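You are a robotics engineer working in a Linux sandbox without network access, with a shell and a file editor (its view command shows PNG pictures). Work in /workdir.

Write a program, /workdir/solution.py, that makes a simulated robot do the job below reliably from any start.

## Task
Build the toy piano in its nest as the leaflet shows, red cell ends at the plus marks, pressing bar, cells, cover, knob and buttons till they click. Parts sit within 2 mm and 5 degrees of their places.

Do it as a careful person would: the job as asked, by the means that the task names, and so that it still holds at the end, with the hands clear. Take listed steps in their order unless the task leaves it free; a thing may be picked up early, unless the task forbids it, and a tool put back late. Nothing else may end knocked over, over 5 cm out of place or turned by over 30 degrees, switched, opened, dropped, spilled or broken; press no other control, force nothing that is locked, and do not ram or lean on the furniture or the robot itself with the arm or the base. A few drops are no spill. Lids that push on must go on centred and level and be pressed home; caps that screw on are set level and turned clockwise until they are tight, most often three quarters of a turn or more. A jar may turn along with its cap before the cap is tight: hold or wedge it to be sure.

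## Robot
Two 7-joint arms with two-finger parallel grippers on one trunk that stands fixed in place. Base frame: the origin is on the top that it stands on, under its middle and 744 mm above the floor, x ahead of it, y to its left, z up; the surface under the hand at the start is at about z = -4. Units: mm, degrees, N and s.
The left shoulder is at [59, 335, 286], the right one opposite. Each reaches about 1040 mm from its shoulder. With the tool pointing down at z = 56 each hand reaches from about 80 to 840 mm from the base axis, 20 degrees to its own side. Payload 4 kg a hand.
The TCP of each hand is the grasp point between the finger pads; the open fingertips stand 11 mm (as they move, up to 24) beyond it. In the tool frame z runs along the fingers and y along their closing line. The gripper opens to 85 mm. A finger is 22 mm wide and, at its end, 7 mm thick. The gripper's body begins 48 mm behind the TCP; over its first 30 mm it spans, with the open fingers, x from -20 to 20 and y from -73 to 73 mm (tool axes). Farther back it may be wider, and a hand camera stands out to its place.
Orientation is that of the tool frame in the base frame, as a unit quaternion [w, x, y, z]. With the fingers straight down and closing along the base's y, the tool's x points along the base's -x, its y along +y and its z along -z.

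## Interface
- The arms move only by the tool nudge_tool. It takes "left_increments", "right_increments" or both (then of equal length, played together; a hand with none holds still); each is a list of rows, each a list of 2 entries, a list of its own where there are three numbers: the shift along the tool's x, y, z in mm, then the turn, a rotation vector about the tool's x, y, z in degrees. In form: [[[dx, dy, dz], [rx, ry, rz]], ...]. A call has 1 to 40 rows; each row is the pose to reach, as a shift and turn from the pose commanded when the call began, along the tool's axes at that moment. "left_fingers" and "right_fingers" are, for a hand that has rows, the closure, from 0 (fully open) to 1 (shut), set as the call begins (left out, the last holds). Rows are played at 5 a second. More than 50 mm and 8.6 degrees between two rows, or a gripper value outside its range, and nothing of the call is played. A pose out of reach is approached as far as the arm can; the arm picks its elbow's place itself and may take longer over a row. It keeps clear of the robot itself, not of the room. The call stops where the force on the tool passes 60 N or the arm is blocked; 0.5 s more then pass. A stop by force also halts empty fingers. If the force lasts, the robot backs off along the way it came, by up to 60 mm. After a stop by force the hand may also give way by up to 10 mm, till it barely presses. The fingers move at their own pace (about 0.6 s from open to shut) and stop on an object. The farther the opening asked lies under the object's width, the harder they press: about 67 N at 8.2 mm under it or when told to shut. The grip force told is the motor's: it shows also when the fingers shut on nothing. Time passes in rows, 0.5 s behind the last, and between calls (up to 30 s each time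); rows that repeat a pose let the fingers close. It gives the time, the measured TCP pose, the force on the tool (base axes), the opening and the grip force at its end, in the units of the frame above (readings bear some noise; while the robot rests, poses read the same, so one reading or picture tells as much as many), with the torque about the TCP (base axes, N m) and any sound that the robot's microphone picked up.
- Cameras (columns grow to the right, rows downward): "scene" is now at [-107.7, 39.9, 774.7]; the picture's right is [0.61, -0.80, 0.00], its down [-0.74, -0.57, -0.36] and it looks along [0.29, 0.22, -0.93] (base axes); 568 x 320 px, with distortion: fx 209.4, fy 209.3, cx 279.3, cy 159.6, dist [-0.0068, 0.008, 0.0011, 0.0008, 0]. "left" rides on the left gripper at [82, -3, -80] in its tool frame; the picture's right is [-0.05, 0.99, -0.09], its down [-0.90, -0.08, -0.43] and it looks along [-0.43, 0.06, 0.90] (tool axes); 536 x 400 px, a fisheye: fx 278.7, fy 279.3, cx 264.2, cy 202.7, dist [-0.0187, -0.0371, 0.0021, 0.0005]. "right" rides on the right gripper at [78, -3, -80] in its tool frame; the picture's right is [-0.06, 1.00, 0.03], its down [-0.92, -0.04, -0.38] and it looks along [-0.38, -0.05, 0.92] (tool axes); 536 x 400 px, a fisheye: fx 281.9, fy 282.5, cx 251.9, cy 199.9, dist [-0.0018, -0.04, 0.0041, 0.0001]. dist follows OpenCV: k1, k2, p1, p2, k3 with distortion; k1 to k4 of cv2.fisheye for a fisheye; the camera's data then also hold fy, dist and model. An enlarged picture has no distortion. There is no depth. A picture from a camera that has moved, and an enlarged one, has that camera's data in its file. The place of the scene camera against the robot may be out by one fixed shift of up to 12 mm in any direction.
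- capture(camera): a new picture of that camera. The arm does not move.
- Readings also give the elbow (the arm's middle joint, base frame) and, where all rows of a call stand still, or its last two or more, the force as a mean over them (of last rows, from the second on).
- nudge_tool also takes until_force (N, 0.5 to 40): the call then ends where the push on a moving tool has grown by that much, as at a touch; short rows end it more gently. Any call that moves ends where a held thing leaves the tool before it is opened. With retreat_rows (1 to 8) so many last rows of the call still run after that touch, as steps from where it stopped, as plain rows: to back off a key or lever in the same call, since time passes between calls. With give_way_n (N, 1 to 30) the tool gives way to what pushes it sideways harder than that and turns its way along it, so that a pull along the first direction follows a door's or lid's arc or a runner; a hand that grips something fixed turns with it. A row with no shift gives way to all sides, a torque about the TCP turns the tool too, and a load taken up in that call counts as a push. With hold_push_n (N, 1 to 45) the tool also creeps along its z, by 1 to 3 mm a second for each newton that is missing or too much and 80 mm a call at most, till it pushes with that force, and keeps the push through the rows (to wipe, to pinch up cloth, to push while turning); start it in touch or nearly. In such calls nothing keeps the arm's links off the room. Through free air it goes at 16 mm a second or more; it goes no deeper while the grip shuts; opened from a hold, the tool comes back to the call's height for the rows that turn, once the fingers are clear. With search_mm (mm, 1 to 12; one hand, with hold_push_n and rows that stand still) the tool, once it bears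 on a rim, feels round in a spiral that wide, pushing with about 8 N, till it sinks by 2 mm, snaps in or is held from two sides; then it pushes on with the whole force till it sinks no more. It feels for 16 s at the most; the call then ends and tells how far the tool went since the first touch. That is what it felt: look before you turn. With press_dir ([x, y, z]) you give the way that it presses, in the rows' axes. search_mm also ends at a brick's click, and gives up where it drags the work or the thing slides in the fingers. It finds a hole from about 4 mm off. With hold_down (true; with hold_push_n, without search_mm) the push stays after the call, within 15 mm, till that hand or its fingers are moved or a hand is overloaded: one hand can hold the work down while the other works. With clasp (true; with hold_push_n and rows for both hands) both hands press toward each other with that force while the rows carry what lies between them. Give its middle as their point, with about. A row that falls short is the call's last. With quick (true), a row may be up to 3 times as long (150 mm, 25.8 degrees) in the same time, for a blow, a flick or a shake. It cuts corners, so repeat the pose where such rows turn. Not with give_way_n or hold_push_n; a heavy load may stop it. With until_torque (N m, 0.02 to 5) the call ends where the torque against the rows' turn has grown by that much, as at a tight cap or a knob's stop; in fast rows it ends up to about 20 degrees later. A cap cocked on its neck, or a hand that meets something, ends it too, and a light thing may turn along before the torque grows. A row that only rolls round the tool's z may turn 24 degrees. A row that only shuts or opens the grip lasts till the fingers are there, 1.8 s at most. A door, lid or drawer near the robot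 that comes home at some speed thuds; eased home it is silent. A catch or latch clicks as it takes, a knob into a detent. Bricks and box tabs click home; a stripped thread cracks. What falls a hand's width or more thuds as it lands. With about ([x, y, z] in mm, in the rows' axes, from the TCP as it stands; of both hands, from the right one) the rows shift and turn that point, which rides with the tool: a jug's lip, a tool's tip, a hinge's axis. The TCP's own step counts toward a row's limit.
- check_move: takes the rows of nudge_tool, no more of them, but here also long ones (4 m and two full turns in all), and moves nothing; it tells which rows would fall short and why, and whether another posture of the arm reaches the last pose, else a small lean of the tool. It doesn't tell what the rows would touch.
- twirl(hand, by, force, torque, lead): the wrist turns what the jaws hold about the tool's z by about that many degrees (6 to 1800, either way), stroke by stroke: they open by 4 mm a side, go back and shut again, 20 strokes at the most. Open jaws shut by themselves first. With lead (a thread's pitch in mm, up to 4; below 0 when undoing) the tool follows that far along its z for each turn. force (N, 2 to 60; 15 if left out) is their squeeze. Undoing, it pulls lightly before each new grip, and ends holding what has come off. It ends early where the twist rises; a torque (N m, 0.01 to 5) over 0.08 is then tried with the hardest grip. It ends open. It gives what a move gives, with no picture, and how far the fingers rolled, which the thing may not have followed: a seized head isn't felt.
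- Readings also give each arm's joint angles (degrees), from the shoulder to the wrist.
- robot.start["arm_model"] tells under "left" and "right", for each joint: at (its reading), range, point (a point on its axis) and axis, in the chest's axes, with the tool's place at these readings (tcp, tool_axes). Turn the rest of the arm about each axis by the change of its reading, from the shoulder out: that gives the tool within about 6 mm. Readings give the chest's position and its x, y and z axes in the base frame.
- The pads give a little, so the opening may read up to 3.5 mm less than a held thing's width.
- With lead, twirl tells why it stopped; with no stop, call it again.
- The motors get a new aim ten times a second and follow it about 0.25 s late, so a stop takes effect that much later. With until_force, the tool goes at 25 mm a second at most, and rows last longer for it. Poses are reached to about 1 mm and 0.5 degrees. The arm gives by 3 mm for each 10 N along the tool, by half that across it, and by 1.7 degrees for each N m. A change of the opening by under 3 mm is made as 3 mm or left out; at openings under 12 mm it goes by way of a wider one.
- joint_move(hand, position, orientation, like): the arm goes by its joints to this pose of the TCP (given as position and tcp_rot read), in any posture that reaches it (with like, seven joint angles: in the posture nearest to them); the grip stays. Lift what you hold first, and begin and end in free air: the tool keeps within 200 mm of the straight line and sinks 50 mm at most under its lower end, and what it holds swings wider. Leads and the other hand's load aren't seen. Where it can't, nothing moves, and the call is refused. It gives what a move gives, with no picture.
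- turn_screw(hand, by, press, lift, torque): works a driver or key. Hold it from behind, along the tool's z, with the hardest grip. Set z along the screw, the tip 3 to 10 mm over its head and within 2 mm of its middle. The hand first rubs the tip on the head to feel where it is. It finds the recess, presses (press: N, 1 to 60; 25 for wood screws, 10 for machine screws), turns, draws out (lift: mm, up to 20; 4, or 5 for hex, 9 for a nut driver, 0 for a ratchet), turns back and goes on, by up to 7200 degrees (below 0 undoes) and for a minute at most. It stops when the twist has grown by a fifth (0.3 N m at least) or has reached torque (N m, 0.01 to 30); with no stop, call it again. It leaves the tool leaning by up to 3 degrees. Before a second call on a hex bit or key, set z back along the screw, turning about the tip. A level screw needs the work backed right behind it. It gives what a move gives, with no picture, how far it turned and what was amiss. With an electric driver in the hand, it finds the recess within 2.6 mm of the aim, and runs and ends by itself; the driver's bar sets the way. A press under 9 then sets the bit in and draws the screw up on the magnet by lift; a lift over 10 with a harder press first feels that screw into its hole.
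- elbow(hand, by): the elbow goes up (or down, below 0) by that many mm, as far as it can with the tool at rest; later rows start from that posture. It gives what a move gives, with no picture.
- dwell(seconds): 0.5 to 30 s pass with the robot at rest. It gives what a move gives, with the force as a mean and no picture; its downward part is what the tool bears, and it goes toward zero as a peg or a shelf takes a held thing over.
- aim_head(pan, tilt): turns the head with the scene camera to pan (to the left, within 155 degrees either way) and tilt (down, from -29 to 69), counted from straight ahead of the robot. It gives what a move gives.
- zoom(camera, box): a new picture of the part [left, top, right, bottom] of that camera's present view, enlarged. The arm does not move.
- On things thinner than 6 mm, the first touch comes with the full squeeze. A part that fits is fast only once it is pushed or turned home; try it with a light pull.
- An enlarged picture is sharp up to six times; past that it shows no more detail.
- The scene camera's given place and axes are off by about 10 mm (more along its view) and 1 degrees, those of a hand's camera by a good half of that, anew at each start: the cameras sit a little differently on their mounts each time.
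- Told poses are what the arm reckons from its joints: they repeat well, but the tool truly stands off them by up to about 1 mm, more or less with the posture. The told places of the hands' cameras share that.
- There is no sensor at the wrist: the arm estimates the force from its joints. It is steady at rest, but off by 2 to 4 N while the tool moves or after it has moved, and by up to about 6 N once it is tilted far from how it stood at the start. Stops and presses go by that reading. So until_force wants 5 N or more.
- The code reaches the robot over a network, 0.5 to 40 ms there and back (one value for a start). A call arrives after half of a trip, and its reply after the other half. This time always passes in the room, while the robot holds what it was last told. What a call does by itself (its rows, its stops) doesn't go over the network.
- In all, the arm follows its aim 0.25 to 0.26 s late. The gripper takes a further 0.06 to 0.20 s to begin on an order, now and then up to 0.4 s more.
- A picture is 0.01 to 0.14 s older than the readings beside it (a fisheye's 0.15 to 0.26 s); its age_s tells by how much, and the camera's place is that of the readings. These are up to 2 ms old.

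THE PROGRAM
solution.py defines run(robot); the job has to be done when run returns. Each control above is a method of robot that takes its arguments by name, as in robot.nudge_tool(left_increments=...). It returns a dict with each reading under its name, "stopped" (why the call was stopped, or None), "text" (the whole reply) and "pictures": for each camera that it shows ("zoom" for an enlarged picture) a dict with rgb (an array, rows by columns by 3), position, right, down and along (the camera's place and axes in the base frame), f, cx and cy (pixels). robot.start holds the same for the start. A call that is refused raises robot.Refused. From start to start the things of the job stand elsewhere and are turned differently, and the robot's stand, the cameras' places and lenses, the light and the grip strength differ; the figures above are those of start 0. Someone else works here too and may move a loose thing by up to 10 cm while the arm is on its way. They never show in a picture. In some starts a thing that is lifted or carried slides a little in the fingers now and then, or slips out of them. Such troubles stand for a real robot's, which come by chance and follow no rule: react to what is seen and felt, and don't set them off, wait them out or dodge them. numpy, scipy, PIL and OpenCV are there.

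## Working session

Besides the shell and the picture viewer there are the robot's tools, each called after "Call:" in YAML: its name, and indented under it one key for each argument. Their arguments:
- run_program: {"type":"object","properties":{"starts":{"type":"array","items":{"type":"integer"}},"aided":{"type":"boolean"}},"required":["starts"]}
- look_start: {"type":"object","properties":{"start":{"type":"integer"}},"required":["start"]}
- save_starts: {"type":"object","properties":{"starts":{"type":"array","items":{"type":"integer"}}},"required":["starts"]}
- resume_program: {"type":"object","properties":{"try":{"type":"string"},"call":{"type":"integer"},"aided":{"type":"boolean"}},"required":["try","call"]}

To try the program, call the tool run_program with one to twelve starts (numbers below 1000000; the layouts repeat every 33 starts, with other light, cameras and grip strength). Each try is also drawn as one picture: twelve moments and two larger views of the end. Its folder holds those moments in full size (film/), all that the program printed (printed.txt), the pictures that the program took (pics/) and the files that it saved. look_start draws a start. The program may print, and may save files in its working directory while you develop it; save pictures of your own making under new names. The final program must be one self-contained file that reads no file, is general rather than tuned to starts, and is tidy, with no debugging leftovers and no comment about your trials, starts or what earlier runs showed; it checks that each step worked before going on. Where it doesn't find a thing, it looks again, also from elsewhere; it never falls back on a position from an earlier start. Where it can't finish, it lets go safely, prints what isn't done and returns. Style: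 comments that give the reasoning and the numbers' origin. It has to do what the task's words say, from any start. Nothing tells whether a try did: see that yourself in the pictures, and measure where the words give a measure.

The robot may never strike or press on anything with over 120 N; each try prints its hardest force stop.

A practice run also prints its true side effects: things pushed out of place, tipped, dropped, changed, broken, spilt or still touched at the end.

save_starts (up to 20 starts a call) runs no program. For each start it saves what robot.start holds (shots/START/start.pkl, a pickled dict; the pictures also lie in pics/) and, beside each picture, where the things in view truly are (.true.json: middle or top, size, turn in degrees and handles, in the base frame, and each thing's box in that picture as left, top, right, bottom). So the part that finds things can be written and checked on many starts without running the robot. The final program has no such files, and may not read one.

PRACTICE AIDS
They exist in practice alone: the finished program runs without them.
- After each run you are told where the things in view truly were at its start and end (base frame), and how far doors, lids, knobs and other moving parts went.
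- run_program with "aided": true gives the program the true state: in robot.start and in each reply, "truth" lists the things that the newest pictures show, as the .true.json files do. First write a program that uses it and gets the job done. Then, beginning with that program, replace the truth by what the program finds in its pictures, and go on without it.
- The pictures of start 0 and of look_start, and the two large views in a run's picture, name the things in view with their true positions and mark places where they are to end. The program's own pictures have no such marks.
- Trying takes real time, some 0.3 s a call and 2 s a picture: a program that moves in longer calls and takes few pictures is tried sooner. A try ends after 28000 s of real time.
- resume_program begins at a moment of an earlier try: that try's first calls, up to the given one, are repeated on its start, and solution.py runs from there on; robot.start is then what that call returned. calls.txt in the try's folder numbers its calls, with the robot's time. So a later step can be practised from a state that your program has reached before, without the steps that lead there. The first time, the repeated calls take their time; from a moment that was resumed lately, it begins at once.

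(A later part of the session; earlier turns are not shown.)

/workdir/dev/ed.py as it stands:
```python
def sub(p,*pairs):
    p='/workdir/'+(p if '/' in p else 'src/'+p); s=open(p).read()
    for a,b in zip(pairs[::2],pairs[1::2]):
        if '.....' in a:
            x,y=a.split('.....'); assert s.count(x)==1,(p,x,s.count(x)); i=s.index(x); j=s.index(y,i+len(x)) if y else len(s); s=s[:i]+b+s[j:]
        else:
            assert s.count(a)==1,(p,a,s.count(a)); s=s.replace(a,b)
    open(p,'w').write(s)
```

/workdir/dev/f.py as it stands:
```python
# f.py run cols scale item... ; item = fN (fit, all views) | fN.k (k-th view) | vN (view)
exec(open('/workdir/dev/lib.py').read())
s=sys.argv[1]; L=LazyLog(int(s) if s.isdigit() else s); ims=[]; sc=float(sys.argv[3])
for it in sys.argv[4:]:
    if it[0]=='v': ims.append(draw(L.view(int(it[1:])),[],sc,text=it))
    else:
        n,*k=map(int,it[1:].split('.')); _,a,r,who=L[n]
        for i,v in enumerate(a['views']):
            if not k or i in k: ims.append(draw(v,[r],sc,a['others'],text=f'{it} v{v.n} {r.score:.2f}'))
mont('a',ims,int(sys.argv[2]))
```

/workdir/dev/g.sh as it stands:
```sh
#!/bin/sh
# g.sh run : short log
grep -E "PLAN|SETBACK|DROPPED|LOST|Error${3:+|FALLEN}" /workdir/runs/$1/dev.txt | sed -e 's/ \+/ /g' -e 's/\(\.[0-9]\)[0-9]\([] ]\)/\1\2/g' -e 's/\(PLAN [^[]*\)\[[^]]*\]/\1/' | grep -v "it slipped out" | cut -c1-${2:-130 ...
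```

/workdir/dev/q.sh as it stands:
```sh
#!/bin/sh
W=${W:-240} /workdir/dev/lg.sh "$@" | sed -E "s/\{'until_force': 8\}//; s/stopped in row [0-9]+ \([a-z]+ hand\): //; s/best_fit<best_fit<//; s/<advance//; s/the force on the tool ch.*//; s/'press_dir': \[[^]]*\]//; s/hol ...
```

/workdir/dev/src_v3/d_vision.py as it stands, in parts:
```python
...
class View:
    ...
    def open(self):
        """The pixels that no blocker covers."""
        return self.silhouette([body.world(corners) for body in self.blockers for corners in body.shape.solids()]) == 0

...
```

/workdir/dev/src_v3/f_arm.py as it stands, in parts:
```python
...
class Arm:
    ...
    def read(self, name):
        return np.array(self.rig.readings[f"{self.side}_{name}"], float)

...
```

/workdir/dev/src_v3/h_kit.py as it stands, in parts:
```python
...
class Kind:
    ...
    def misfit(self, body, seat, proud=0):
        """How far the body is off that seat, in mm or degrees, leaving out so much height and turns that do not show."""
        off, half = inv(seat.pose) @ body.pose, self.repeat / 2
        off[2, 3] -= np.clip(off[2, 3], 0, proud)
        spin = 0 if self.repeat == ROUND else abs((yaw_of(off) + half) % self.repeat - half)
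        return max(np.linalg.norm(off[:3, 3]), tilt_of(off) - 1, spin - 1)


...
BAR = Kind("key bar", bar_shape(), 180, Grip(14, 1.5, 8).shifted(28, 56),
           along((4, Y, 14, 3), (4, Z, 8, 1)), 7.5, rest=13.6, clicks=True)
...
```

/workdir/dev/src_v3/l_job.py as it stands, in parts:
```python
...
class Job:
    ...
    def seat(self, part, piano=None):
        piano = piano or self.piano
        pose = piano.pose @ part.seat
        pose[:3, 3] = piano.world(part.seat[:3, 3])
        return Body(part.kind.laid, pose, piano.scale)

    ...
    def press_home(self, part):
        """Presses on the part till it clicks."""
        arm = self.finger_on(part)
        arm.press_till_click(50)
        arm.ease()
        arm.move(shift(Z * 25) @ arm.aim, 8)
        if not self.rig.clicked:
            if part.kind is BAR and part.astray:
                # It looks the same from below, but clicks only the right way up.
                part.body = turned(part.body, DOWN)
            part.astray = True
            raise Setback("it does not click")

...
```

```bash
cd /workdir && sed -n 848,922p runs/066_start278/dev.txt | grep -v " view " | sed -e 's/ q \[[^]]*\]//' -e "s/, 'press_dir[^}]*//" -e 's/ \+/ /g' -e 's/stopped in row//' | cut -c1-185; grep -n "passed\|60 N" runs/066_start278/dev.txt | cut -c1-330 | head -3
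```

```text
 826.9 fit#451 best_fit<best_fit<measure [153, 154, 155] sc 0.96 n 538 d [-0.26 0.05 0.1 ] [ 0.18 -0.14 -0.02] s 0.965
 826.9 fit#452 best_fit<best_fit<measure [153, 154, 155] sc 0.19 n 31 d [0.14 0.07 0. ] [0. 0. 0.] s 0.965
 826.9 fit#453 best_fit<best_fit<measure [153, 154, 155] sc 0.16 n 31 d [0.1 0.09 0. ] [0. 0. 0.] s 0.965
 826.9 fit#454 best_fit<best_fit<measure [153, 154, 155] sc 0.17 n 31 d [0.02 0.11 0. ] [0. 0. 0.] s 0.965
 826.9 fit#455 best_fit<best_fit<measure [153, 154, 155] sc 0.19 n 31 d [0.16 0.14 0. ] [0. 0. 0.] s 0.965
 826.9 fit#456 best_fit<best_fit<measure [153, 154, 155] sc 0.22 n 31 d [0.04 0.15 0. ] [0. 0. 0.] s 0.965
 826.9 fit#457 best_fit<best_fit<measure [153, 154, 155] sc 0.24 n 31 d [0.11 0.08 0. ] [0. 0. 0.] s 0.965
 826.9 fit#458 best_fit<best_fit<measure [153, 154, 155] sc 0.43 n 37 d [-0.04 -0.03 0. ] [0. 0. 0.] s 0.965
 826.9 fit#459 best_fit<best_fit<measure [153, 154, 155] sc 0.38 n 38 d [-0.73 0.1 0. ] [0. 0. 0.] s 0.965
 826.9 fit#460 best_fit<best_fit<measure [153, 154, 155] sc 0.32 n 43 d [-0.12 0.09 0. ] [0. 0. 0.] s 0.965
 826.9 fit#461 best_fit<best_fit<measure [153, 154, 155] sc 1.00 n 54 d [ 0.98 -0.04 0. ] [0. 0. 0.] s 0.965
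 826.9 fit#462 best_fit<best_fit<measure [153, 154, 155] sc 1.00 n 54 d [-0. -0.04 0. ] [0. 0. 0.] s 0.965
 826.9 fit#463 best_fit<best_fit<measure [153, 154, 155] sc 1.00 n 54 d [-0.98 -0.04 0. ] [0. 0. 0.] s 0.965
 826.9 fit#464 best_fit<best_fit<measure [153, 154, 155] sc 0.43 n 54 d [-0.22 0.14 -0. ] [0. 0. 0.] s 0.965
 826.9 fit#465 best_fit<best_fit<measure [153, 154, 155] sc 0.53 n 62 d [0.15 0.13 0. ] [0. 0. 0.] s 0.965
 826.9 fit#466 best_fit<best_fit<measure [153, 154, 155] sc 0.50 n 62 d [-0.31 0.15 0. ] [0. 0. 0.] s 0.965
 826.9 fit#467 best_fit<best_fit<measure [153, 154, 155] sc 0.34 n 62 d [0.07 0.03 0. ] [0. 0. 0.] s 0.965
 826.9 fit#468 best_fit<best_fit<measure [153, 154, 155] sc 0.38 n 62 d [ 0.15 -0.04 0. ] [0. 0. 0.] s 0.965
 826.9 fit#469 best_fit<best_fit<measure [153, 154, 155] sc 0.30 n 62 d [-0.15 -0.04 0. ] [0. 0. 0.] s 0.965
 826.9 fit#470 best_fit<best_fit<measure [153, 154, 155] sc 0.35 n 62 d [-0.71 -0.06 0. ] [0. 0. 0.] s 0.965
 826.9 fit#471 best_fit<best_fit<measure [153, 154, 155] sc 0.30 n 56 d [-0.22 0.05 0. ] [0. 0. 0.] s 0.965
 826.9 fit#472 best_fit<best_fit<measure [153, 154, 155] sc 0.21 n 54 d [-0.2 -0.11 0. ] [0. 0. 0.] s 0.965
 826.9 fit#473 best_fit<best_fit<measure [153, 154, 155] sc 0.96 n 538 d [-0.02 0.04 0.02] [ 0. -0.01 -0. ] s 0.965
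 826.9 fit#474 measure<insert<advance [153, 154, 155] sc 0.80 n 2589 d [-0.16 1. -0.58] [ 0. 0.13 -0.03] s 0.965
 828.8 c451 nudge l move<insert<advance 3 p [320.7, 23.4, 67.6] F [0.4, 1.5, 0.7] o 13.6 38.2 
 830.6 c452 nudge l move<feel<insert 8 {'until_force': 8.0} p [321.2, 22.5, 62.2] F [0.8, 2.0, 2.3] o 13.6 38.0 STOP  6 (left hand): the force on the tool changed by as much as was aske
 832.3 c453 nudge l press<press_till_click<insert 6 {'hold_push_n': 15.0} p [321.3, 22.3, 61.7] F [-1.2, 3.7, 14.8] o 13.6 38.1 
 834.0 c454 nudge l press<press_till_click<insert 6 {'hold_push_n': 25.0} p [321.2, 22.2, 61.7] F [-0.7, 4.7, 23.0] o 13.6 38.6 
 835.7 c455 nudge l press<press_till_click<insert 6 {'hold_push_n': 35.0} p [321.2, 22.2, 61.7] F [-2.0, 4.3, 35.6] o 13.6 38.0 
 837.5 c456 nudge l press<press_till_click<insert 6 {'hold_push_n': 44.0} p [321.2, 22.2, 61.6] F [-3.1, 4.8, 44.1] o 13.6 38.2 
 839.2 c457 nudge l press<press_till_click<insert 6 {'hold_push_n': 8.0} p [321.3, 22.1, 61.6] F [-0.2, 2.7, 7.7] o 13.6 38.8 
 841.4 c458 nudge l grip<release<insert 3 p [321.2, 21.9, 62.0] F [1.4, 1.6, 0.9] o 17.2 0.1 
 842.7 c459 nudge l release<insert<advance 4 p [321.8, 22.6, 83.5] F [1.5, 1.6, 1.0] o 17.2 0.1 
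 843.8 c460 nudge l move<check_seat<advance 3 p [321.1, 22.7, 85.7] F [1.1, 1.1, 1.6] o 17.2 0.1 
 845.5 c461 nudge l grip<check_seat<advance 3 p [321.1, 22.7, 85.6] F [1.1, 1.2, 1.5] o 70.0 0.0 
 845.5 fit#477 check_seat<advance<install [156, 157] sc 0.83 n 2566 d [-0.15 0.75 0.16] [-0.09 0.16 -0.03] s 0.965
 845.5 fit#478 best_fit<best_fit<check_seat [156, 157] sc 1.00 n 408 d [0.34 0.88 3.58] [-0.38 1.78 -0.27] s 0.965
 845.5 fit#479 best_fit<best_fit<check_seat [156, 157] sc 0.11 n 41 d [ 0.18 -0.04 0. ] [0. 0. 0.] s 0.965
 845.5 fit#480 best_fit<best_fit<check_seat [156, 157] sc 0.10 n 43 d [ 0.07 0.1 -0. ] [0. 0. 0.] s 0.965
 845.5 fit#481 best_fit<best_fit<check_seat [156, 157] sc 0.21 n 47 d [0.69 0.04 0. ] [0. 0. 0.] s 0.965
 845.5 fit#482 best_fit<best_fit<check_seat [156, 157] sc 0.22 n 51 d [-0.07 0.06 0. ] [0. 0. 0.] s 0.965
 845.5 fit#483 best_fit<best_fit<check_seat [156, 157] sc 0.18 n 50 d [-0.62 0.04 0. ] [0. 0. 0.] s 0.965
 845.5 fit#484 best_fit<best_fit<check_seat [156, 157] sc 0.30 n 57 d [ 0.64 -0.08 0. ] [0. 0. 0.] s 0.965
 845.5 fit#485 best_fit<best_fit<check_seat [156, 157] sc 0.32 n 62 d [-0.22 -0.02 0. ] [0. 0. 0.] s 0.965
 845.5 fit#486 best_fit<best_fit<check_seat [156, 157] sc 0.33 n 62 d [-0.45 -0.09 -0. ] [0. 0. 0.] s 0.965
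 845.5 fit#487 best_fit<best_fit<check_seat [156, 157] sc 0.23 n 62 d [ 0.03 -0.07 0. ] [0. 0. 0.] s 0.965
 845.5 fit#488 best_fit<best_fit<check_seat [156, 157] sc 1.00 n 62 d [0.99 0.02 0. ] [0. 0. 0.] s 0.965
 845.5 fit#489 best_fit<best_fit<check_seat [156, 157] sc 1.00 n 62 d [0. 0.02 0. ] [0. 0. 0.] s 0.965
 845.5 fit#490 best_fit<best_fit<check_seat [156, 157] sc 1.00 n 62 d [-0.98 0.02 0. ] [0. 0. 0.] s 0.965
 845.5 fit#491 best_fit<best_fit<check_seat [156, 157] sc 0.32 n 62 d [0.33 0.08 0. ] [0. 0. 0.] s 0.965
 845.5 fit#492 best_fit<best_fit<check_seat [156, 157] sc 0.36 n 62 d [-0.06 -0.15 0. ] [0. 0. 0.] s 0.965
 845.5 fit#493 best_fit<best_fit<check_seat [156, 157] sc 0.39 n 62 d [0.49 0.06 0. ] [0. 0. 0.] s 0.965
 845.5 fit#494 best_fit<best_fit<check_seat [156, 157] sc 0.37 n 62 d [-0.46 -0.07 0. ] [0. 0. 0.] s 0.965
 845.5 fit#495 best_fit<best_fit<check_seat [156, 157] sc 0.33 n 62 d [-0.12 0.03 0. ] [0. 0. 0.] s 0.965
 845.5 fit#496 best_fit<best_fit<check_seat [156, 157] sc 0.35 n 62 d [0.19 0.02 0. ] [0. 0. 0.] s 0.965
 845.5 fit#497 best_fit<best_fit<check_seat [156, 157] sc 0.29 n 57 d [-0.06 0. -0. ] [0. 0. 0.] s 0.965
 845.5 fit#498 best_fit<best_fit<check_seat [156, 157] sc 0.21 n 54 d [-0.04 0.02 0. ] [0. 0. 0.] s 0.965
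 845.5 fit#499 best_fit<best_fit<check_seat [156, 157] sc 0.19 n 54 d [0.02 0.03 0. ] [0. 0. 0.] s 0.965
 845.5 fit#500 best_fit<best_fit<check_seat [156, 157] sc 1.00 n 408 d [ 0.02 -0. 0.56] [ 0. -0.29 -0. ] s 0.965
 848.9 c464 nudge l fly<travel<finger_on 7 p [322.5, 48.8, 78.7] F [-0.4, 2.2, 1.2] o 0.0 35.2 
 850.0 c465 nudge l move<feel<finger_on 3 {'until_force': 8.0} p [322.8, 48.8, 80.9] F [0.0, 2.7, 0.8] o 0.0 35.4 
 852.4 c466 nudge l move<feel<finger_on 10 {'until_force': 8.0} p [322.9, 48.6, 69.0] F [-0.1, 3.2, 2.5] o 0.0 33.6 STOP  9 (left hand): the force on the tool changed by as much as was 
 854.1 c467 nudge l press<press_till_click<press_home 6 {'hold_push_n': 15.0} p [323.3, 48.2, 68.6] F [-1.9, 5.0, 15.4] o 0.0 34.4 
 855.9 c468 nudge l press<press_till_click<press_home 6 {'hold_push_n': 25.0} p [323.2, 48.3, 68.5] F [-1.3, 4.9, 23.7] o 0.0 33.6 
 857.6 c469 nudge l press<press_till_click<press_home 6 {'hold_push_n': 35.0} p [323.1, 48.3, 68.2] F [-2.9, 5.2, 34.7] o 0.0 33.6 
 859.3 c470 nudge l press<press_till_click<press_home 6 {'hold_push_n': 45.0} p [323.0, 48.3, 68.1] F [-2.7, 6.5, 45.5] o 0.0 34.0 
 861.3 c471 nudge l move<press_till_click<press_home 7 p [323.0, 48.2, 68.1] F [-3.0, 6.7, 47.7] o 0.0 34.1 
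 863.0 c472 nudge l press<press_till_click<press_home 6 {'hold_push_n': 8.0} p [323.3, 48.3, 68.4] F [-0.8, 4.8, 8.2] o 0.0 34.0 
 864.7 c473 nudge l move<press_home<advance 6 p [323.2, 48.5, 90.5] F [1.1, 4.1, 0.8] o 0.0 35.6 
 864.7 SETBACK key bar: it does not click
1098:1022.5    c541 nudge r press<press_till_click<insert 6 {'hold_push_n': 25.0, 'press_dir': [0.01, -0.0, 1.0]} p [320.6, 22.2, 58.4] F [0.5, 2.5, 0.8] o 13.6 32.8 q [58, 37, 8, 107, -8, 36, -138] STOP stopped in row 3 (right hand): the force on the tool passed its limit at 60 N (the readings are from after the stop); the comm
```

```bash
cd /workdir && python dev/f.py 066_start278 3 0.85 v153 v154 v156 v157 v158 v159; sed -n 40,135p src/h_kit.py
```

```text
@dataclass(eq=False)
class Kind:
    name: str
    shape: Shape
    repeat: int             # the turn after which it looks the same
    grips: list
    pinches: list
    entry: float            # how far above its seat it meets the pins or rims that guide it
    rest: float = 3.0       # about how high above the table its origin waits
    squeeze: float = 9.0    # how far under its width the fingers are told to close
    drop: float = 0.0       # how far above its seat it is let go, where the fingers have no room lower down
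    droop: float = 0.0      # how far its ends hang down in the hand, as they swing
    clicks: bool = False

    @property
    def size(self):
        return self.shape.size

    @property
    def long(self):
        return self.repeat == 180

    @property
    def laid(self):
        """Its shape on a flat surface; the strip's own is that in which it sags between the rails of its rack."""
        return strip_shape() if self is STRIP else self.shape

    def misfit(self, body, seat, proud=0):
        """How far the body is off that seat, in mm or degrees, leaving out so much height and turns that do not show."""
        off, half = inv(seat.pose) @ body.pose, self.repeat / 2
        off[2, 3] -= np.clip(off[2, 3], 0, proud)
        spin = 0 if self.repeat == ROUND else abs((yaw_of(off) + half) % self.repeat - half)
        return max(np.linalg.norm(off[:3, 3]), tilt_of(off) - 1, spin - 1)


def along(*sections):
    """Pinches every 14 mm along a long part, from (height of the middle, line, width, reach)."""
    return [Pinch((x, 0, z), tuple(line), width, reach) for x in span(42, 14) for z, line, width, reach in sections]


def all_round(diameter, height, reach):
    return ([Pinch((0, 0, height / 2), tuple(turn(Z * yaw)[:3, 0]), diameter, reach) for yaw in range(0, 180, ROUND)]
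            + [Pinch((0, 0, height / 2), tuple(Z), height, 0)])


# The board and the rubber strip are held by their edges, so gently, and deep, since the pads ride up
# over less than 2 mm; the board between two of the base's fins. A key's body has neighbours 2 mm
# away, but the stems are 20 mm apart. The plain bar is held off its middle, so that the camera sees
# one of its ends. The rings around the speaker and the buttons are 6 mm high.
BOARD = Kind("contact board", board_shape(), 180, Grip(22, -2.3, 1.6).shifted(14, -14, 42, -42),
             along((0.8, Y, 22, 3), (0.8, Z, 1.6, -3)), 10.6, rest=13.6, squeeze=3.5, drop=7.5)
STRIP = Kind("dome strip", strip_shape(8), 180, [Grip(16, -2.3, 2.8, slack=3.5)],
             along((1.4, Y, 16, 3), (4.4, Z, 8.8, 2)), 9, rest=7, squeeze=3.5, drop=3.5, droop=45)
KEY = Kind("key", key_shape(), 360,
           [Grip(8.1, 5, 13.75, (0, -22), 90, slack=4), Grip(25.8, 4, 14, (0, -72), 90, 30, slack=5)],
           [Pinch((0, y, 7), tuple(line), *rest) for y, line, *rest in (
               (-22, X, 8.1, 2, 4), (-22, Z, 13.75, 3), (-55, X, 25.8, 2), (-55, Z, 14, -3), (-75, X, 25.8, 2))], 14, rest=2)
BAR = Kind("key bar", bar_shape(), 180, Grip(14, 1.5, 8).shifted(28, 56),
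           along((4, Y, 14, 3), (4, Z, 8, 1)), 7.5, rest=13.6, clicks=True)
SPEAKER = Kind("speaker", speaker_shape(), ROUND, [Grip(39.6, 6, 12)], all_round(39.6, 12, 0), 6, squeeze=5, drop=3)
CELL = Kind("cell", cell_shape(), 360, Grip(14.3, -3.5, 3.5).shifted(0, 20, -20) + [Grip(50.4, -3.5, 3.5, (0, 0), 90, 20)],
            [Pinch((x, 0, 0), tuple(turn(X * roll)[:3, 1]), 14.3, 3.5) for x in span(24, 12) for roll in (0, 25, -25)]
            + [Pinch((0, 0, 0), tuple(X), 50.4, 3)], 12.3, rest=12, clicks=True)
COVER = Kind("cover", cover_shape(), 360, Grip(8.6, 7.5, 24, (0, 9.3), slack=4).shifted(0, 25, -25),
             [Pinch((0, 9.3, 14), tuple(Y), 8.6, 5)], 8, rest=22.7, clicks=True)
BUTTON = Kind("button", cap_shape(8.95, 12.85, 6.8, 15.7), ROUND, [Grip(17.9, 7, 12.85)],
              all_round(17.9, 14, -0.5), 6, rest=4, clicks=True)
KNOB = Kind("knob", cap_shape(12.45, 13.4, 11.1, 15.2), ROUND, [Grip(24.9, 5, 13.4, slack=3.5)],
            all_round(24.9, 14, 0), 9, rest=4, clicks=True)


@dataclass(eq=False)
class Part:
    name: str
    kind: Kind
    seat: np.ndarray        # its pose on the base
    colour: str = None
    hue: float = None       # the middle of the hues in which it is sought
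    body: Body = None       # where it was last known to be
    home: np.ndarray = None     # where it was first found
    located: bool = False   # whether it should still be there
    astray: bool = False    # whether it has fallen, and may lie on any face
    dropped: bool = False   # whether no hand has gone for it since it fell
    seated: bool = False
    detours: int = 0        # how often it has been set down on the way
    failures: list = field(default_factory=list)    # the manners of holding it that did not work out
    bumps: list = field(default_factory=list)       # where the fingers met something beside it

    @property
    def looks(self):
        """The same for parts that can stand in for each other."""
        return self.kind.name, self.colour

    def slip_cost(self, tilt):
        """Off a flat surface, only the corners of tilted pads get hold of the board's thin edges."""
        racked = not self.astray or self.home is not None and gap(self.body.pose, self.home)[0] < 8
```

View /workdir/v/a.png

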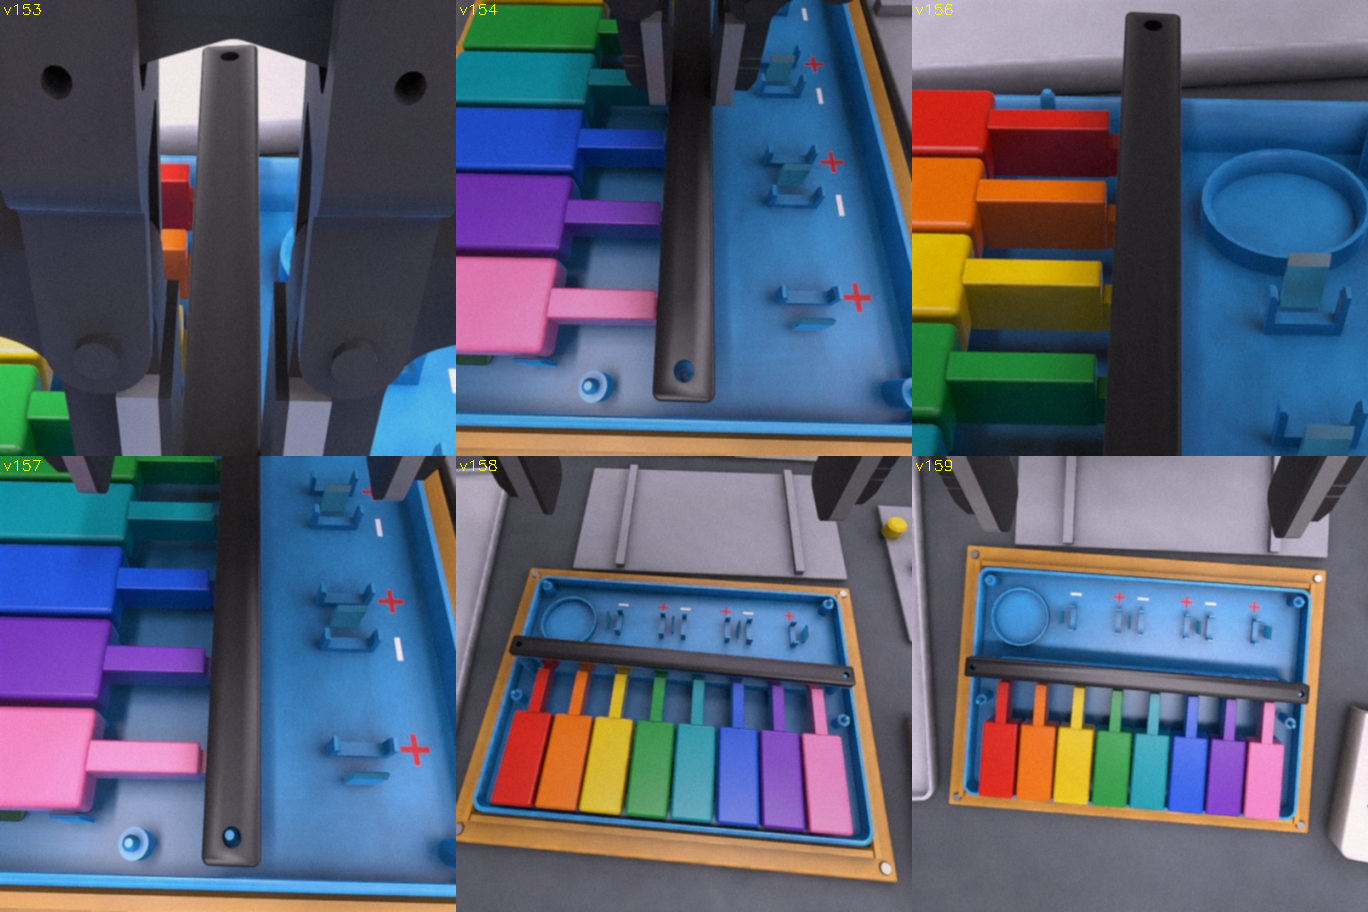

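```bash
cd /workdir && sed -n 1090,1145p runs/066_start278/dev.txt | grep -v " view " | grep -v "n [0-9][0-9] d" | sed -e 's/ q \[[^]]*\]//' -e "s/, 'press_dir[^}]*//" -e 's/ \+/ /g' -e 's/stopped in row//' | cut -c1-160 | head -24; cat > /tmp/e.py <<'E'
exec(open('/workdir/dev/ed.py').read())
sub('l_job.py','''            if part.kind is BAR and part.astray:
                # It looks the same from below, but clicks only the right way up.''','''            if part.kind is BAR and part.astray and BAR.misfit(part.body, self.seat(part)) < 2.5:
                # It looks the same from below, and goes down just as far, but clicks only the right way up.''')
E
python /tmp/e.py
```

```text
1015.8 fit#616 best_fit<best_fit<measure [170, 171, 172] sc 0.99 n 494 d [-0. 0.03 -0.07] [-0. 0.01 -0. ] s 0.965
1015.8 fit#617 measure<insert<advance [170, 171, 172] sc 0.83 n 2524 d [ 0.05 1.26 -0.35] [-0.07 0.19 -0.02] s 0.965
1017.7 c538 nudge r move<insert<advance 3 p [320.5, 20.9, 68.0] F [-0.9, 1.0, -0.6] o 13.6 32.2 
1019.8 c539 nudge r move<feel<insert 8 {'until_force': 8.0} p [320.5, 21.7, 59.1] F [0.4, 1.3, 2.7] o 13.6 32.7 
1021.5 c540 nudge r press<press_till_click<insert 6 {'hold_push_n': 15.0} p [320.6, 22.0, 58.8] F [-1.3, -1.0, 13.7] o 13.6 32.2 
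1022.5 c541 nudge r press<press_till_click<insert 6 {'hold_push_n': 25.0} p [320.6, 22.2, 58.4] F [0.5, 2.5, 0.8] o 13.6 32.8 STOP  3 (right hand): the force on
1024.2 c542 nudge r press<press_till_click<insert 6 {'hold_push_n': 25.0} p [320.8, 22.7, 58.2] F [-2.8, -1.9, 22.0] o 13.6 32.9 
1025.9 c543 nudge r press<press_till_click<insert 6 {'hold_push_n': 35.0} p [320.9, 22.5, 58.1] F [-2.1, -1.2, 34.1] o 13.6 33.0 
1027.6 c544 nudge r press<press_till_click<insert 6 {'hold_push_n': 38.7} p [320.8, 22.5, 58.1] F [-0.9, 0.0, 38.6] o 13.6 32.8 
1029.3 c545 nudge r press<press_till_click<insert 6 {'hold_push_n': 8.0} p [320.8, 22.6, 58.3] F [0.3, 1.0, 7.7] o 13.6 32.8 
1031.1 c546 nudge r grip<release<insert 3 p [320.7, 22.5, 58.3] F [1.0, 2.3, 0.8] o 17.6 0.0 
1032.6 c547 nudge r release<insert<advance 4 p [320.7, 22.7, 80.3] F [1.5, 0.5, 1.5] o 17.6 0.1 
1033.7 c548 nudge r move<check_seat<advance 3 p [320.8, 22.5, 85.9] F [1.0, 0.1, 2.3] o 17.6 0.0 
1035.4 c549 nudge r grip<check_seat<advance 3 p [320.7, 22.4, 85.7] F [1.0, 0.3, 2.4] o 70.0 0.1 
1035.4 fit#620 check_seat<advance<install [173, 174] sc 0.85 n 2619 d [-0.3 0.63 0.22] [-0.14 0.01 0.06] s 0.965
1035.4 fit#621 best_fit<best_fit<check_seat [173, 174] sc 0.99 n 412 d [-0.34 0.17 0.28] [-0.17 -0.21 -0.11] s 0.965
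1035.4 fit#643 best_fit<best_fit<check_seat [173, 174] sc 0.99 n 412 d [-0.02 -0.03 0.06] [-0. -0.03 0. ] s 0.965
1039.0 c552 nudge r fly<travel<finger_on 7 p [322.3, 50.4, 77.8] F [0.2, 0.7, 2.9] o 0.0 34.1 
1040.2 c553 nudge r move<feel<finger_on 3 {'until_force': 8.0} p [322.4, 50.5, 77.8] F [0.1, 0.7, 3.0] o 0.0 34.4 
1042.9 c554 nudge r move<feel<finger_on 11 {'until_force': 8.0} p [322.4, 50.2, 64.4] F [-1.0, -0.8, 7.9] o 0.0 34.1 
1044.6 c555 nudge r press<press_till_click<press_home 6 {'hold_push_n': 15.0} p [322.4, 50.2, 64.4] F [-2.2, -2.4, 14.2] o 0.0 34.0 
1046.3 c556 nudge r press<press_till_click<press_home 6 {'hold_push_n': 25.0} p [322.4, 50.2, 64.3] F [-3.4, -3.6, 25.7] o 0.0 33.9 
1048.1 c557 nudge r press<press_till_click<press_home 6 {'hold_push_n': 35.0} p [322.3, 50.2, 64.3] F [-3.8, -5.8, 35.4] o 0.0 33.9 
1049.8 c558 nudge r press<press_till_click<press_home 6 {'hold_push_n': 45.0} p [322.3, 50.1, 64.2] F [-5.1, -6.7, 44.9] o 0.0 34.4 
```

```bash
cd /workdir && for s in 279 280 281; do grep -B1 "it slipped out" runs/066_start$s/dev.txt | grep nudge | sed -e 's/ q \[[^]]*\]//' -e 's/ \+/ /g' | cut -c1-110;  dev/g.sh 066_start$s 150 | grep -i "cell [23]\|speaker\|cover"; done; n=$(grep -n "cover: it does not click" runs/066_start279/dev.txt | cut -d: -f1); sed -n $((n-34)),$((n+40))p runs/066_start279/dev.txt | grep -v " view \| spot " | sed -e 's/ q \[[^]]*\]//' -e "s/, 'press_dir[^}]*//" -e 's/ \+/ /g' -e 's/stopped in row//' | cut -c1-150 | grep -i "press\|check_seat<advance<\|feel<insert\|FALLEN\|PLAN"
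```

```text
 812.4 c468 nudge l fly<travel<set_aside 13 p [346.3, -265.7, 72.7] F [1.5, 1.0, -1.9] o 4.8 0.0 STOP stopped 
 877.9 c505 nudge l fly<travel<set_aside 14 p [456.0, -17.1, 74.4] F [1.4, -0.5, -2.1] o 6.7 0.1 STOP stopped 
 652.2 PLAN speaker  tilt 6 right Grip [0 0] 39.6 0 13 8 sp8 loc [504. 209. -4.] yaw 98 sl 4 lean -5 
 799.2 PLAN cell 2  tilt 14 left Grip [20 0] 14.3 0 13 48 sp8 loc [425. 57. -1.] yaw -13 sl 2 lean 1 ('ASIDE', array([335.62, 0. , 3.8]))
 825.2 PLAN cell 2  tilt 8 left Grip [0 0] 14.3 0 0 15 sp8 loc [443. 98. -2.] yaw -25 sl -0 lean -0 
 864.8 PLAN cell 3  tilt 0 left Grip [20 0] 14.3 0 0 40 sp8 loc [176. 135. 1.] yaw -32 sl -0 lean 0 ('ASIDE', array([335.62, 0. , 3.8]))
 894.2 PLAN cell 3  tilt 0 left Pinch [24 0 0] 14.3 90 0 12 sp8 loc [165. 136. 1.] yaw -24 sl -0 lean -0 
 952.4 PLAN cell 3  tilt 0 right Grip [0 0] 14.3 180 0 6 sp8 loc [193. 6. -5.] yaw 98 sl -0 lean 0 
1011.0 PLAN cover  tilt 1 right Grip [0. 9.3] 8.6 180 0 0 sp8 loc [ 287. -115. 13.] yaw 2 sl -0 lean -1 
1071.3 SETBACK cover: it does not click
1084.7 PLAN cover  tilt 4 left Grip [0. 9.3] 8.6 0 0 6 sp8 loc [-7. 25. 48.] yaw -4 sl -0 lean -0 
1016.7 c532 nudge l fly<travel<carry_round 14 p [371.2, 257.8, 91.1] F [1.7, -1.6, 0.4] o 33.1 0.1 STOP stoppe
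 998.1 PLAN speaker  tilt 11 left Grip [0 0] 39.6 0 13 36 sp8 loc [451. 142. -6.] yaw 76 sl 4 lean -6 
1034.8 PLAN speaker  tilt 168 left Pinch [0. 0. 6.] 39.6 90 0 45 sp8 loc [157. 190. -1.] yaw 107 sl -0 lean -1 
1144.2 PLAN speaker  tilt 0 left Grip [0 0] 39.6 0 -13 53 sp8 loc [434. 25. -6.] yaw 77 sl -4 lean -0 
1277.1 PLAN cell 2  tilt 1 right Grip [0 0] 14.3 180 13 35 sp8 loc [181. -6. -5.] yaw 159 sl 2 lean 0 
1318.0 PLAN cell 3  tilt 1 right Grip [0 0] 14.3 0 0 5 sp8 loc [305. -12. -4.] yaw 4 sl -0 lean -0 
1353.9 PLAN cover  tilt 1 right Grip [0. 9.3] 8.6 180 13 10 sp8 loc [ 306. -156. 13.] yaw 3 sl 4 lean -1 
1025.2 c550 nudge r fly<travel<insert 10 p [344.4, -76.9, 88.9] F [2.0, -1.0, 1.3] o 35.2 0.2 STOP stopped in 
1002.4 PLAN speaker  tilt 2 right Grip [0 0] 39.6 0 0 0 sp8 loc [342. 305. -2.] yaw 81 sl -0 lean 0 
1051.2 PLAN speaker  tilt 2 left Grip [0 0] 39.6 0 13 49 sp8 loc [-95. 39. 7.] yaw 136 sl 4 lean 2 
1175.5 PLAN cell 2  tilt 0 right Grip [20 0] 14.3 0 0 40 sp8 loc [375. 85. 2.] yaw 179 sl -0 lean -0 ('ASIDE', array([360.61, 50. , 2.4]))
1207.3 PLAN cell 2  tilt 0 right Grip [0 0] 14.3 0 0 69 sp8 loc [-217. 75. -0.] yaw 81 sl -0 lean -0 
1249.2 PLAN cell 3  tilt 1 right Grip [0 0] 14.3 0 0 22 sp8 loc [190. 131. 1.] yaw -19 sl -0 lean 0 
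1286.4 PLAN cover  tilt 1 right Grip [0. 9.3] 8.6 0 0 0 sp8 loc [303. -86. 13.] yaw 1 sl -0 lean 1 
1292.8 SETBACK cover: it does not lie as it was seen
1300.3 PLAN cover  tilt 0 right Grip [0. 9.3] 8.6 180 13 29 sp8 loc [ 301. -148. 13.] yaw -1 sl 4 lean -0 
1032.5 c581 nudge r move<feel<insert 6 {'until_force': 8.0} p [385.3, 195.3, 91.2] F [0.5, 1.1, -0.9] o 10.4 31.6 
1036.7 c586 nudge r move<feel<insert 8 {'until_force': 8.0} p [385.3, 194.8, 80.6] F [0.0, -0.8, 5.7] o 10.4 32.1 
1038.4 c587 nudge r press<press_till_click<insert 6 {'hold_push_n': 15.0} p [385.7, 195.1, 80.5] F [-1.3, -3.9, 13.8] o 10.4 31.5 
1040.1 c588 nudge r press<press_till_click<insert 6 {'hold_push_n': 25.0} p [385.8, 195.0, 80.3] F [-3.2, -6.2, 24.6] o 10.4 31.6 
1041.8 c589 nudge r press<press_till_click<insert 6 {'hold_push_n': 35.0} p [386.0, 195.1, 78.3] F [-0.5, -5.5, 31.9] o 10.4 31.5 
1043.5 c590 nudge r press<press_till_click<insert 6 {'hold_push_n': 38.1} p [386.0, 195.9, 72.2] F [-0.8, -6.0, 35.7] o 10.4 31.7 
1045.2 c591 nudge r press<press_till_click<insert 6 {'hold_push_n': 8.0} p [386.0, 196.1, 72.4] F [0.2, -4.1, 7.0] o 10.4 32.0 
1051.1 fit#654 check_seat<advance<install [176, 177] sc 0.91 n 326 d [-1.22 0.51 -0.16] [ 0.04 0.05 -0.08] s 1.031
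1051.1 fit#655 check_seat<advance<install [176, 177] sc 0.95 n 1185 d [0.24 0.49 1.08] [-0.13 0.03 0.04] s 1.031
1059.0 c601 nudge r press<press_till_click<press_home 6 {'hold_push_n': 15.0} p [386.6, 199.6, 105.8] F [0.0, -0.2, 1.2] o 0.0 25.3 STOP  5 (right han
1060.8 c602 nudge r press<press_till_click<press_home 6 {'hold_push_n': 15.0} p [387.5, 201.1, 105.8] F [-1.4, -3.6, 15.6] o 0.0 22.1 
1062.5 c603 nudge r press<press_till_click<press_home 6 {'hold_push_n': 25.0} p [387.5, 200.8, 105.7] F [-1.6, -0.7, 24.9] o 0.0 22.4 
1064.2 c604 nudge r press<press_till_click<press_home 6 {'hold_push_n': 35.0} p [387.5, 200.8, 105.6] F [-2.9, -3.5, 34.7] o 0.0 22.4 
1065.9 c605 nudge r press<press_till_click<press_home 6 {'hold_push_n': 45.0} p [387.7, 200.9, 105.4] F [-5.1, -7.2, 45.0] o 0.0 21.5 
1067.8 c606 nudge r move<press_till_click<press_home 7 p [387.9, 200.9, 105.4] F [-6.2, -8.0, 47.9] o 0.0 21.6 
1069.6 c607 nudge r press<press_till_click<press_home 6 {'hold_push_n': 8.0} p [388.0, 201.2, 105.9] F [0.0, -1.6, 7.9] o 0.0 26.3 
1071.3 c608 nudge r move<press_home<advance 6 p [387.4, 200.7, 125.3] F [0.9, 0.5, 0.1] o 0.0 24.9 
1084.7 FALLEN #659 cover [180, 179, 178] sc 0.94 n 2779 [382.84 201.47 57.26] up [0.07 0.01 1. ] cpu 4 [([382.0, 201.0, 57.0], 4)]
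1084.7 fit#660 plan<advance<install [180, 179, 178] sc 0.76 n 2832 d [-1.13 -0.7 -0.37] [0. 0. 0.] s 1.031
1084.7 PLAN cover [382.84 201.47 57.26] tilt 4 left Grip [0. 9.3] 8.6 0 0 6 sp8 loc [-7. 25. 48.] yaw -4 sl -0 lean -0 
```

```bash
cd /workdir && grep -E " c(59[0-9]|60[01]) " runs/066_start279/dev.txt | sed -e "s/, 'press_dir[^}]*//" -e 's/ \+/ /g' -e 's/stopped in row//' | cut -c1-230; sed -n 57,73p src/f_arm.py; sed -n 200,243p src/f_arm.py; sed -n 153,174p src/c_models.py
```

```text
1043.5 c590 nudge r press<press_till_click<insert 6 {'hold_push_n': 38.1} p [386.0, 195.9, 72.2] F [-0.8, -6.0, 35.7] o 10.4 31.7 q [63, 53, 11, 67, -11, 59, 31] 
1045.2 c591 nudge r press<press_till_click<insert 6 {'hold_push_n': 8.0} p [386.0, 196.1, 72.4] F [0.2, -4.1, 7.0] o 10.4 32.0 q [63, 54, 11, 66, -11, 60, 31] 
1047.0 c592 nudge r grip<release<insert 3 p [385.6, 196.1, 72.6] F [0.4, -1.0, 0.7] o 13.6 0.9 q [63, 54, 11, 66, -11, 60, 31] 
1048.3 c593 nudge r release<insert<advance 4 p [385.2, 195.3, 93.1] F [0.5, 0.1, 0.5] o 13.6 0.0 q [63, 53, 12, 64, -10, 64, 30] 
1049.4 c594 nudge r move<check_seat<advance 3 p [384.9, 195.2, 92.8] F [0.6, 0.3, 0.5] o 13.6 0.0 q [63, 53, 12, 64, -10, 64, 30] 
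1051.1 c595 nudge r grip<check_seat<advance 3 p [384.9, 195.2, 92.8] F [0.7, 0.3, 0.5] o 70.4 0.0 q [63, 53, 12, 64, -10, 64, 30] 
1054.5 c598 nudge r fly<travel<finger_on 7 p [383.7, 197.8, 99.1] F [-4.3, 0.6, 0.2] o 11.2 31.8 q [64, 52, 12, 63, -12, 65, 25] 
1056.1 c599 nudge r move<feel<finger_on 5 {'until_force': 8.0} p [386.7, 198.0, 109.3] F [-0.5, -0.4, 0.3] o 10.9 31.6 q [64, 52, 13, 63, -12, 66, 24] STOP  5 (right hand): the force on the tool changed by as much as was asked; th
1057.6 c600 nudge r move<feel<finger_on 11 {'until_force': 8.0} p [386.8, 197.6, 108.0] F [0.2, -0.6, 0.5] o 10.9 31.8 q [64, 52, 13, 62, -11, 66, 24] STOP  5 (right hand): the force on the tool changed by as much as was asked; th
1059.0 c601 nudge r press<press_till_click<press_home 6 {'hold_push_n': 15.0} p [386.6, 199.6, 105.8] F [0.0, -0.2, 1.2] o 0.0 25.3 q [64, 52, 12, 62, -11, 66, 24] STOP  5 (right hand): the held thing left the tool; the commanded 
class Room:
    """The table's height, the middle of the leaflet's foot, and the robot's own columns (x, y, radius)."""
    table: float
    leaflet: np.ndarray
    columns: list
    tallest: float = 50.0       # the cover with its handle, while it lies on the table

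    def clearance(self, balls):
        """The least gap between these balls (x, y, z, radius) and what stands up from the table."""
        x, y, z = apply(inv(self.leaflet), balls[:, :3]).T
        # The sheet is 420 mm wide, stands 265 high and leans back by 30 degrees against the wall;
        # another kit's leaflet stands in line with it on the right. A window sill juts out just above the wrist's height.
        beside = np.minimum(np.abs(x) - 212, 630 - x)
        gaps = [np.maximum.reduce([beside, z - 275, 0.5 * z - 0.866 * y]), 170 - y, np.maximum(140 - y, 280 - z)]
        gaps += [np.hypot(balls[:, 0] - a, balls[:, 1] - b) - r for a, b, r in self.columns]
        return float(np.min(np.array(gaps) - balls[:, 3]))

        # A load that is level at both ends may dip in between.
        return [self.aloft(self.charted(a + (b - a) * (i + 1) / count)) for i in range(count)]

    def aloft(self, T):
        """The pose, raised if need be till hand and load pass over all that lies on the table."""
        balls = self.balls(T, load=self.load)
        lowest = np.min(balls[:, 2] - balls[:, 3]) - (self.droop if self.load else 0)
        return shift(Z * max(0, self.room.table + self.room.tallest + 14 - lowest)) @ T

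    def route(self, A, B, roll, opening):
        """The sweep from A to B, with a step aside at either end where it would graze something."""
        # The elbow's range lets the wrist be 246 to 729 mm from the shoulder, with a little to spare.
        spans = [246, 729] + [np.linalg.norm(self.wrist(T)) for T in (A, B)]

        def room_for(poses):
            if not all(min(spans) - 1 < np.linalg.norm(self.wrist(T)) < max(spans) + 1 for T in poses):
                return -1e3
            return min(self.clearance(T, opening, self.load) for T in poses)

        def asides(T, roll):
            """Ways from T into more open space, each with its length, its room and the values at its end."""
            here = self.chart(T, roll)
            forward, outward = -self.room.leaflet[:3, 1], unit((T[:3, 3] - self.shoulder) * (1, 1, 0))
            steps = (0 * Z, forward * 60, forward * 130, forward * 60 + Z * 150,
                     outward * 70, outward * 150, outward * (290 - here[1]), X * 80, X * 190)
            ends = [self.chart(shift(step) @ T, roll) for step in steps]
            for end in ends + [here + (-share * here[0], 60, 0, 0, 0, 0) for share in (0.4, 0.7)]:
                poses = [T] + self.sweep(here, end)
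                yield gap(T, poses[-1])[0], room_for(poses), poses, end

        wanted = min(12, room_for([A]) - 1, room_for([B]) - 1)
        tried = [(-np.inf, [])]
        pairs = itertools.product(asides(A, self.read("joint angles")[6]), asides(B, roll))
        for (_, room_a, out, a), (_, room_b, back, b) in sorted(pairs, key=lambda pair: pair[0][0] + pair[1][0]):
            if min(room_a, room_b) > max(room for room, _ in tried):
                between = self.sweep(a, b)
                tried.append((min(room_a, room_b, room_for(between)), out[1:] + between + back[-2::-1]))
            if tried[-1][0] >= wanted:
                break
        room, poses = max(tried, key=lambda pair: pair[0])
        if room < min(wanted, -5):
            raise Setback(f"the {self.side} hand has no free way")
        return poses

def cover_shape():
    """Origin on the top face."""
    s = Shape(1.2)
    s.box((-127.4, -55, -22), (127.4, 57, 0), edges=False)
    s.line((-127, -55, 0), (127, -55, 0), Z, -Y, step=3)
    for g in (-1, 1):
        s.line((g * 127.4, -55, 0), (g * 127.4, 46, 0), Z, X * g, step=3)
    for r, count in ((0, 1), (7, 6), (14, 12), (21, 18)):
        for a in np.arange(count) * 2 * np.pi / count:
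            s.circle((-91.2 + r * np.cos(a), 16 + r * np.sin(a), 0), 1.65)
    for i in range(7):
        a = np.radians(200 - 37 * i)
        s.circle((94 + 19 * np.cos(a), 8 + 19 * np.sin(a), 0), 0.78 + 0.25 * i)
    s.box((-45, 5, -3), (45, 13.6, 24), edges=False)
    for x in SOCKET_X:
        s.circle((x, -33, 6), 11.85, 90, 0)
        s.circle((x, -33, 6), 10.35, 90, 180)
    s.pin(94, 8, 0, 9, 2.9, 1.95, 2)
    s.circle((94, 8, 0), 2.9, -90, 0)
    return s
```

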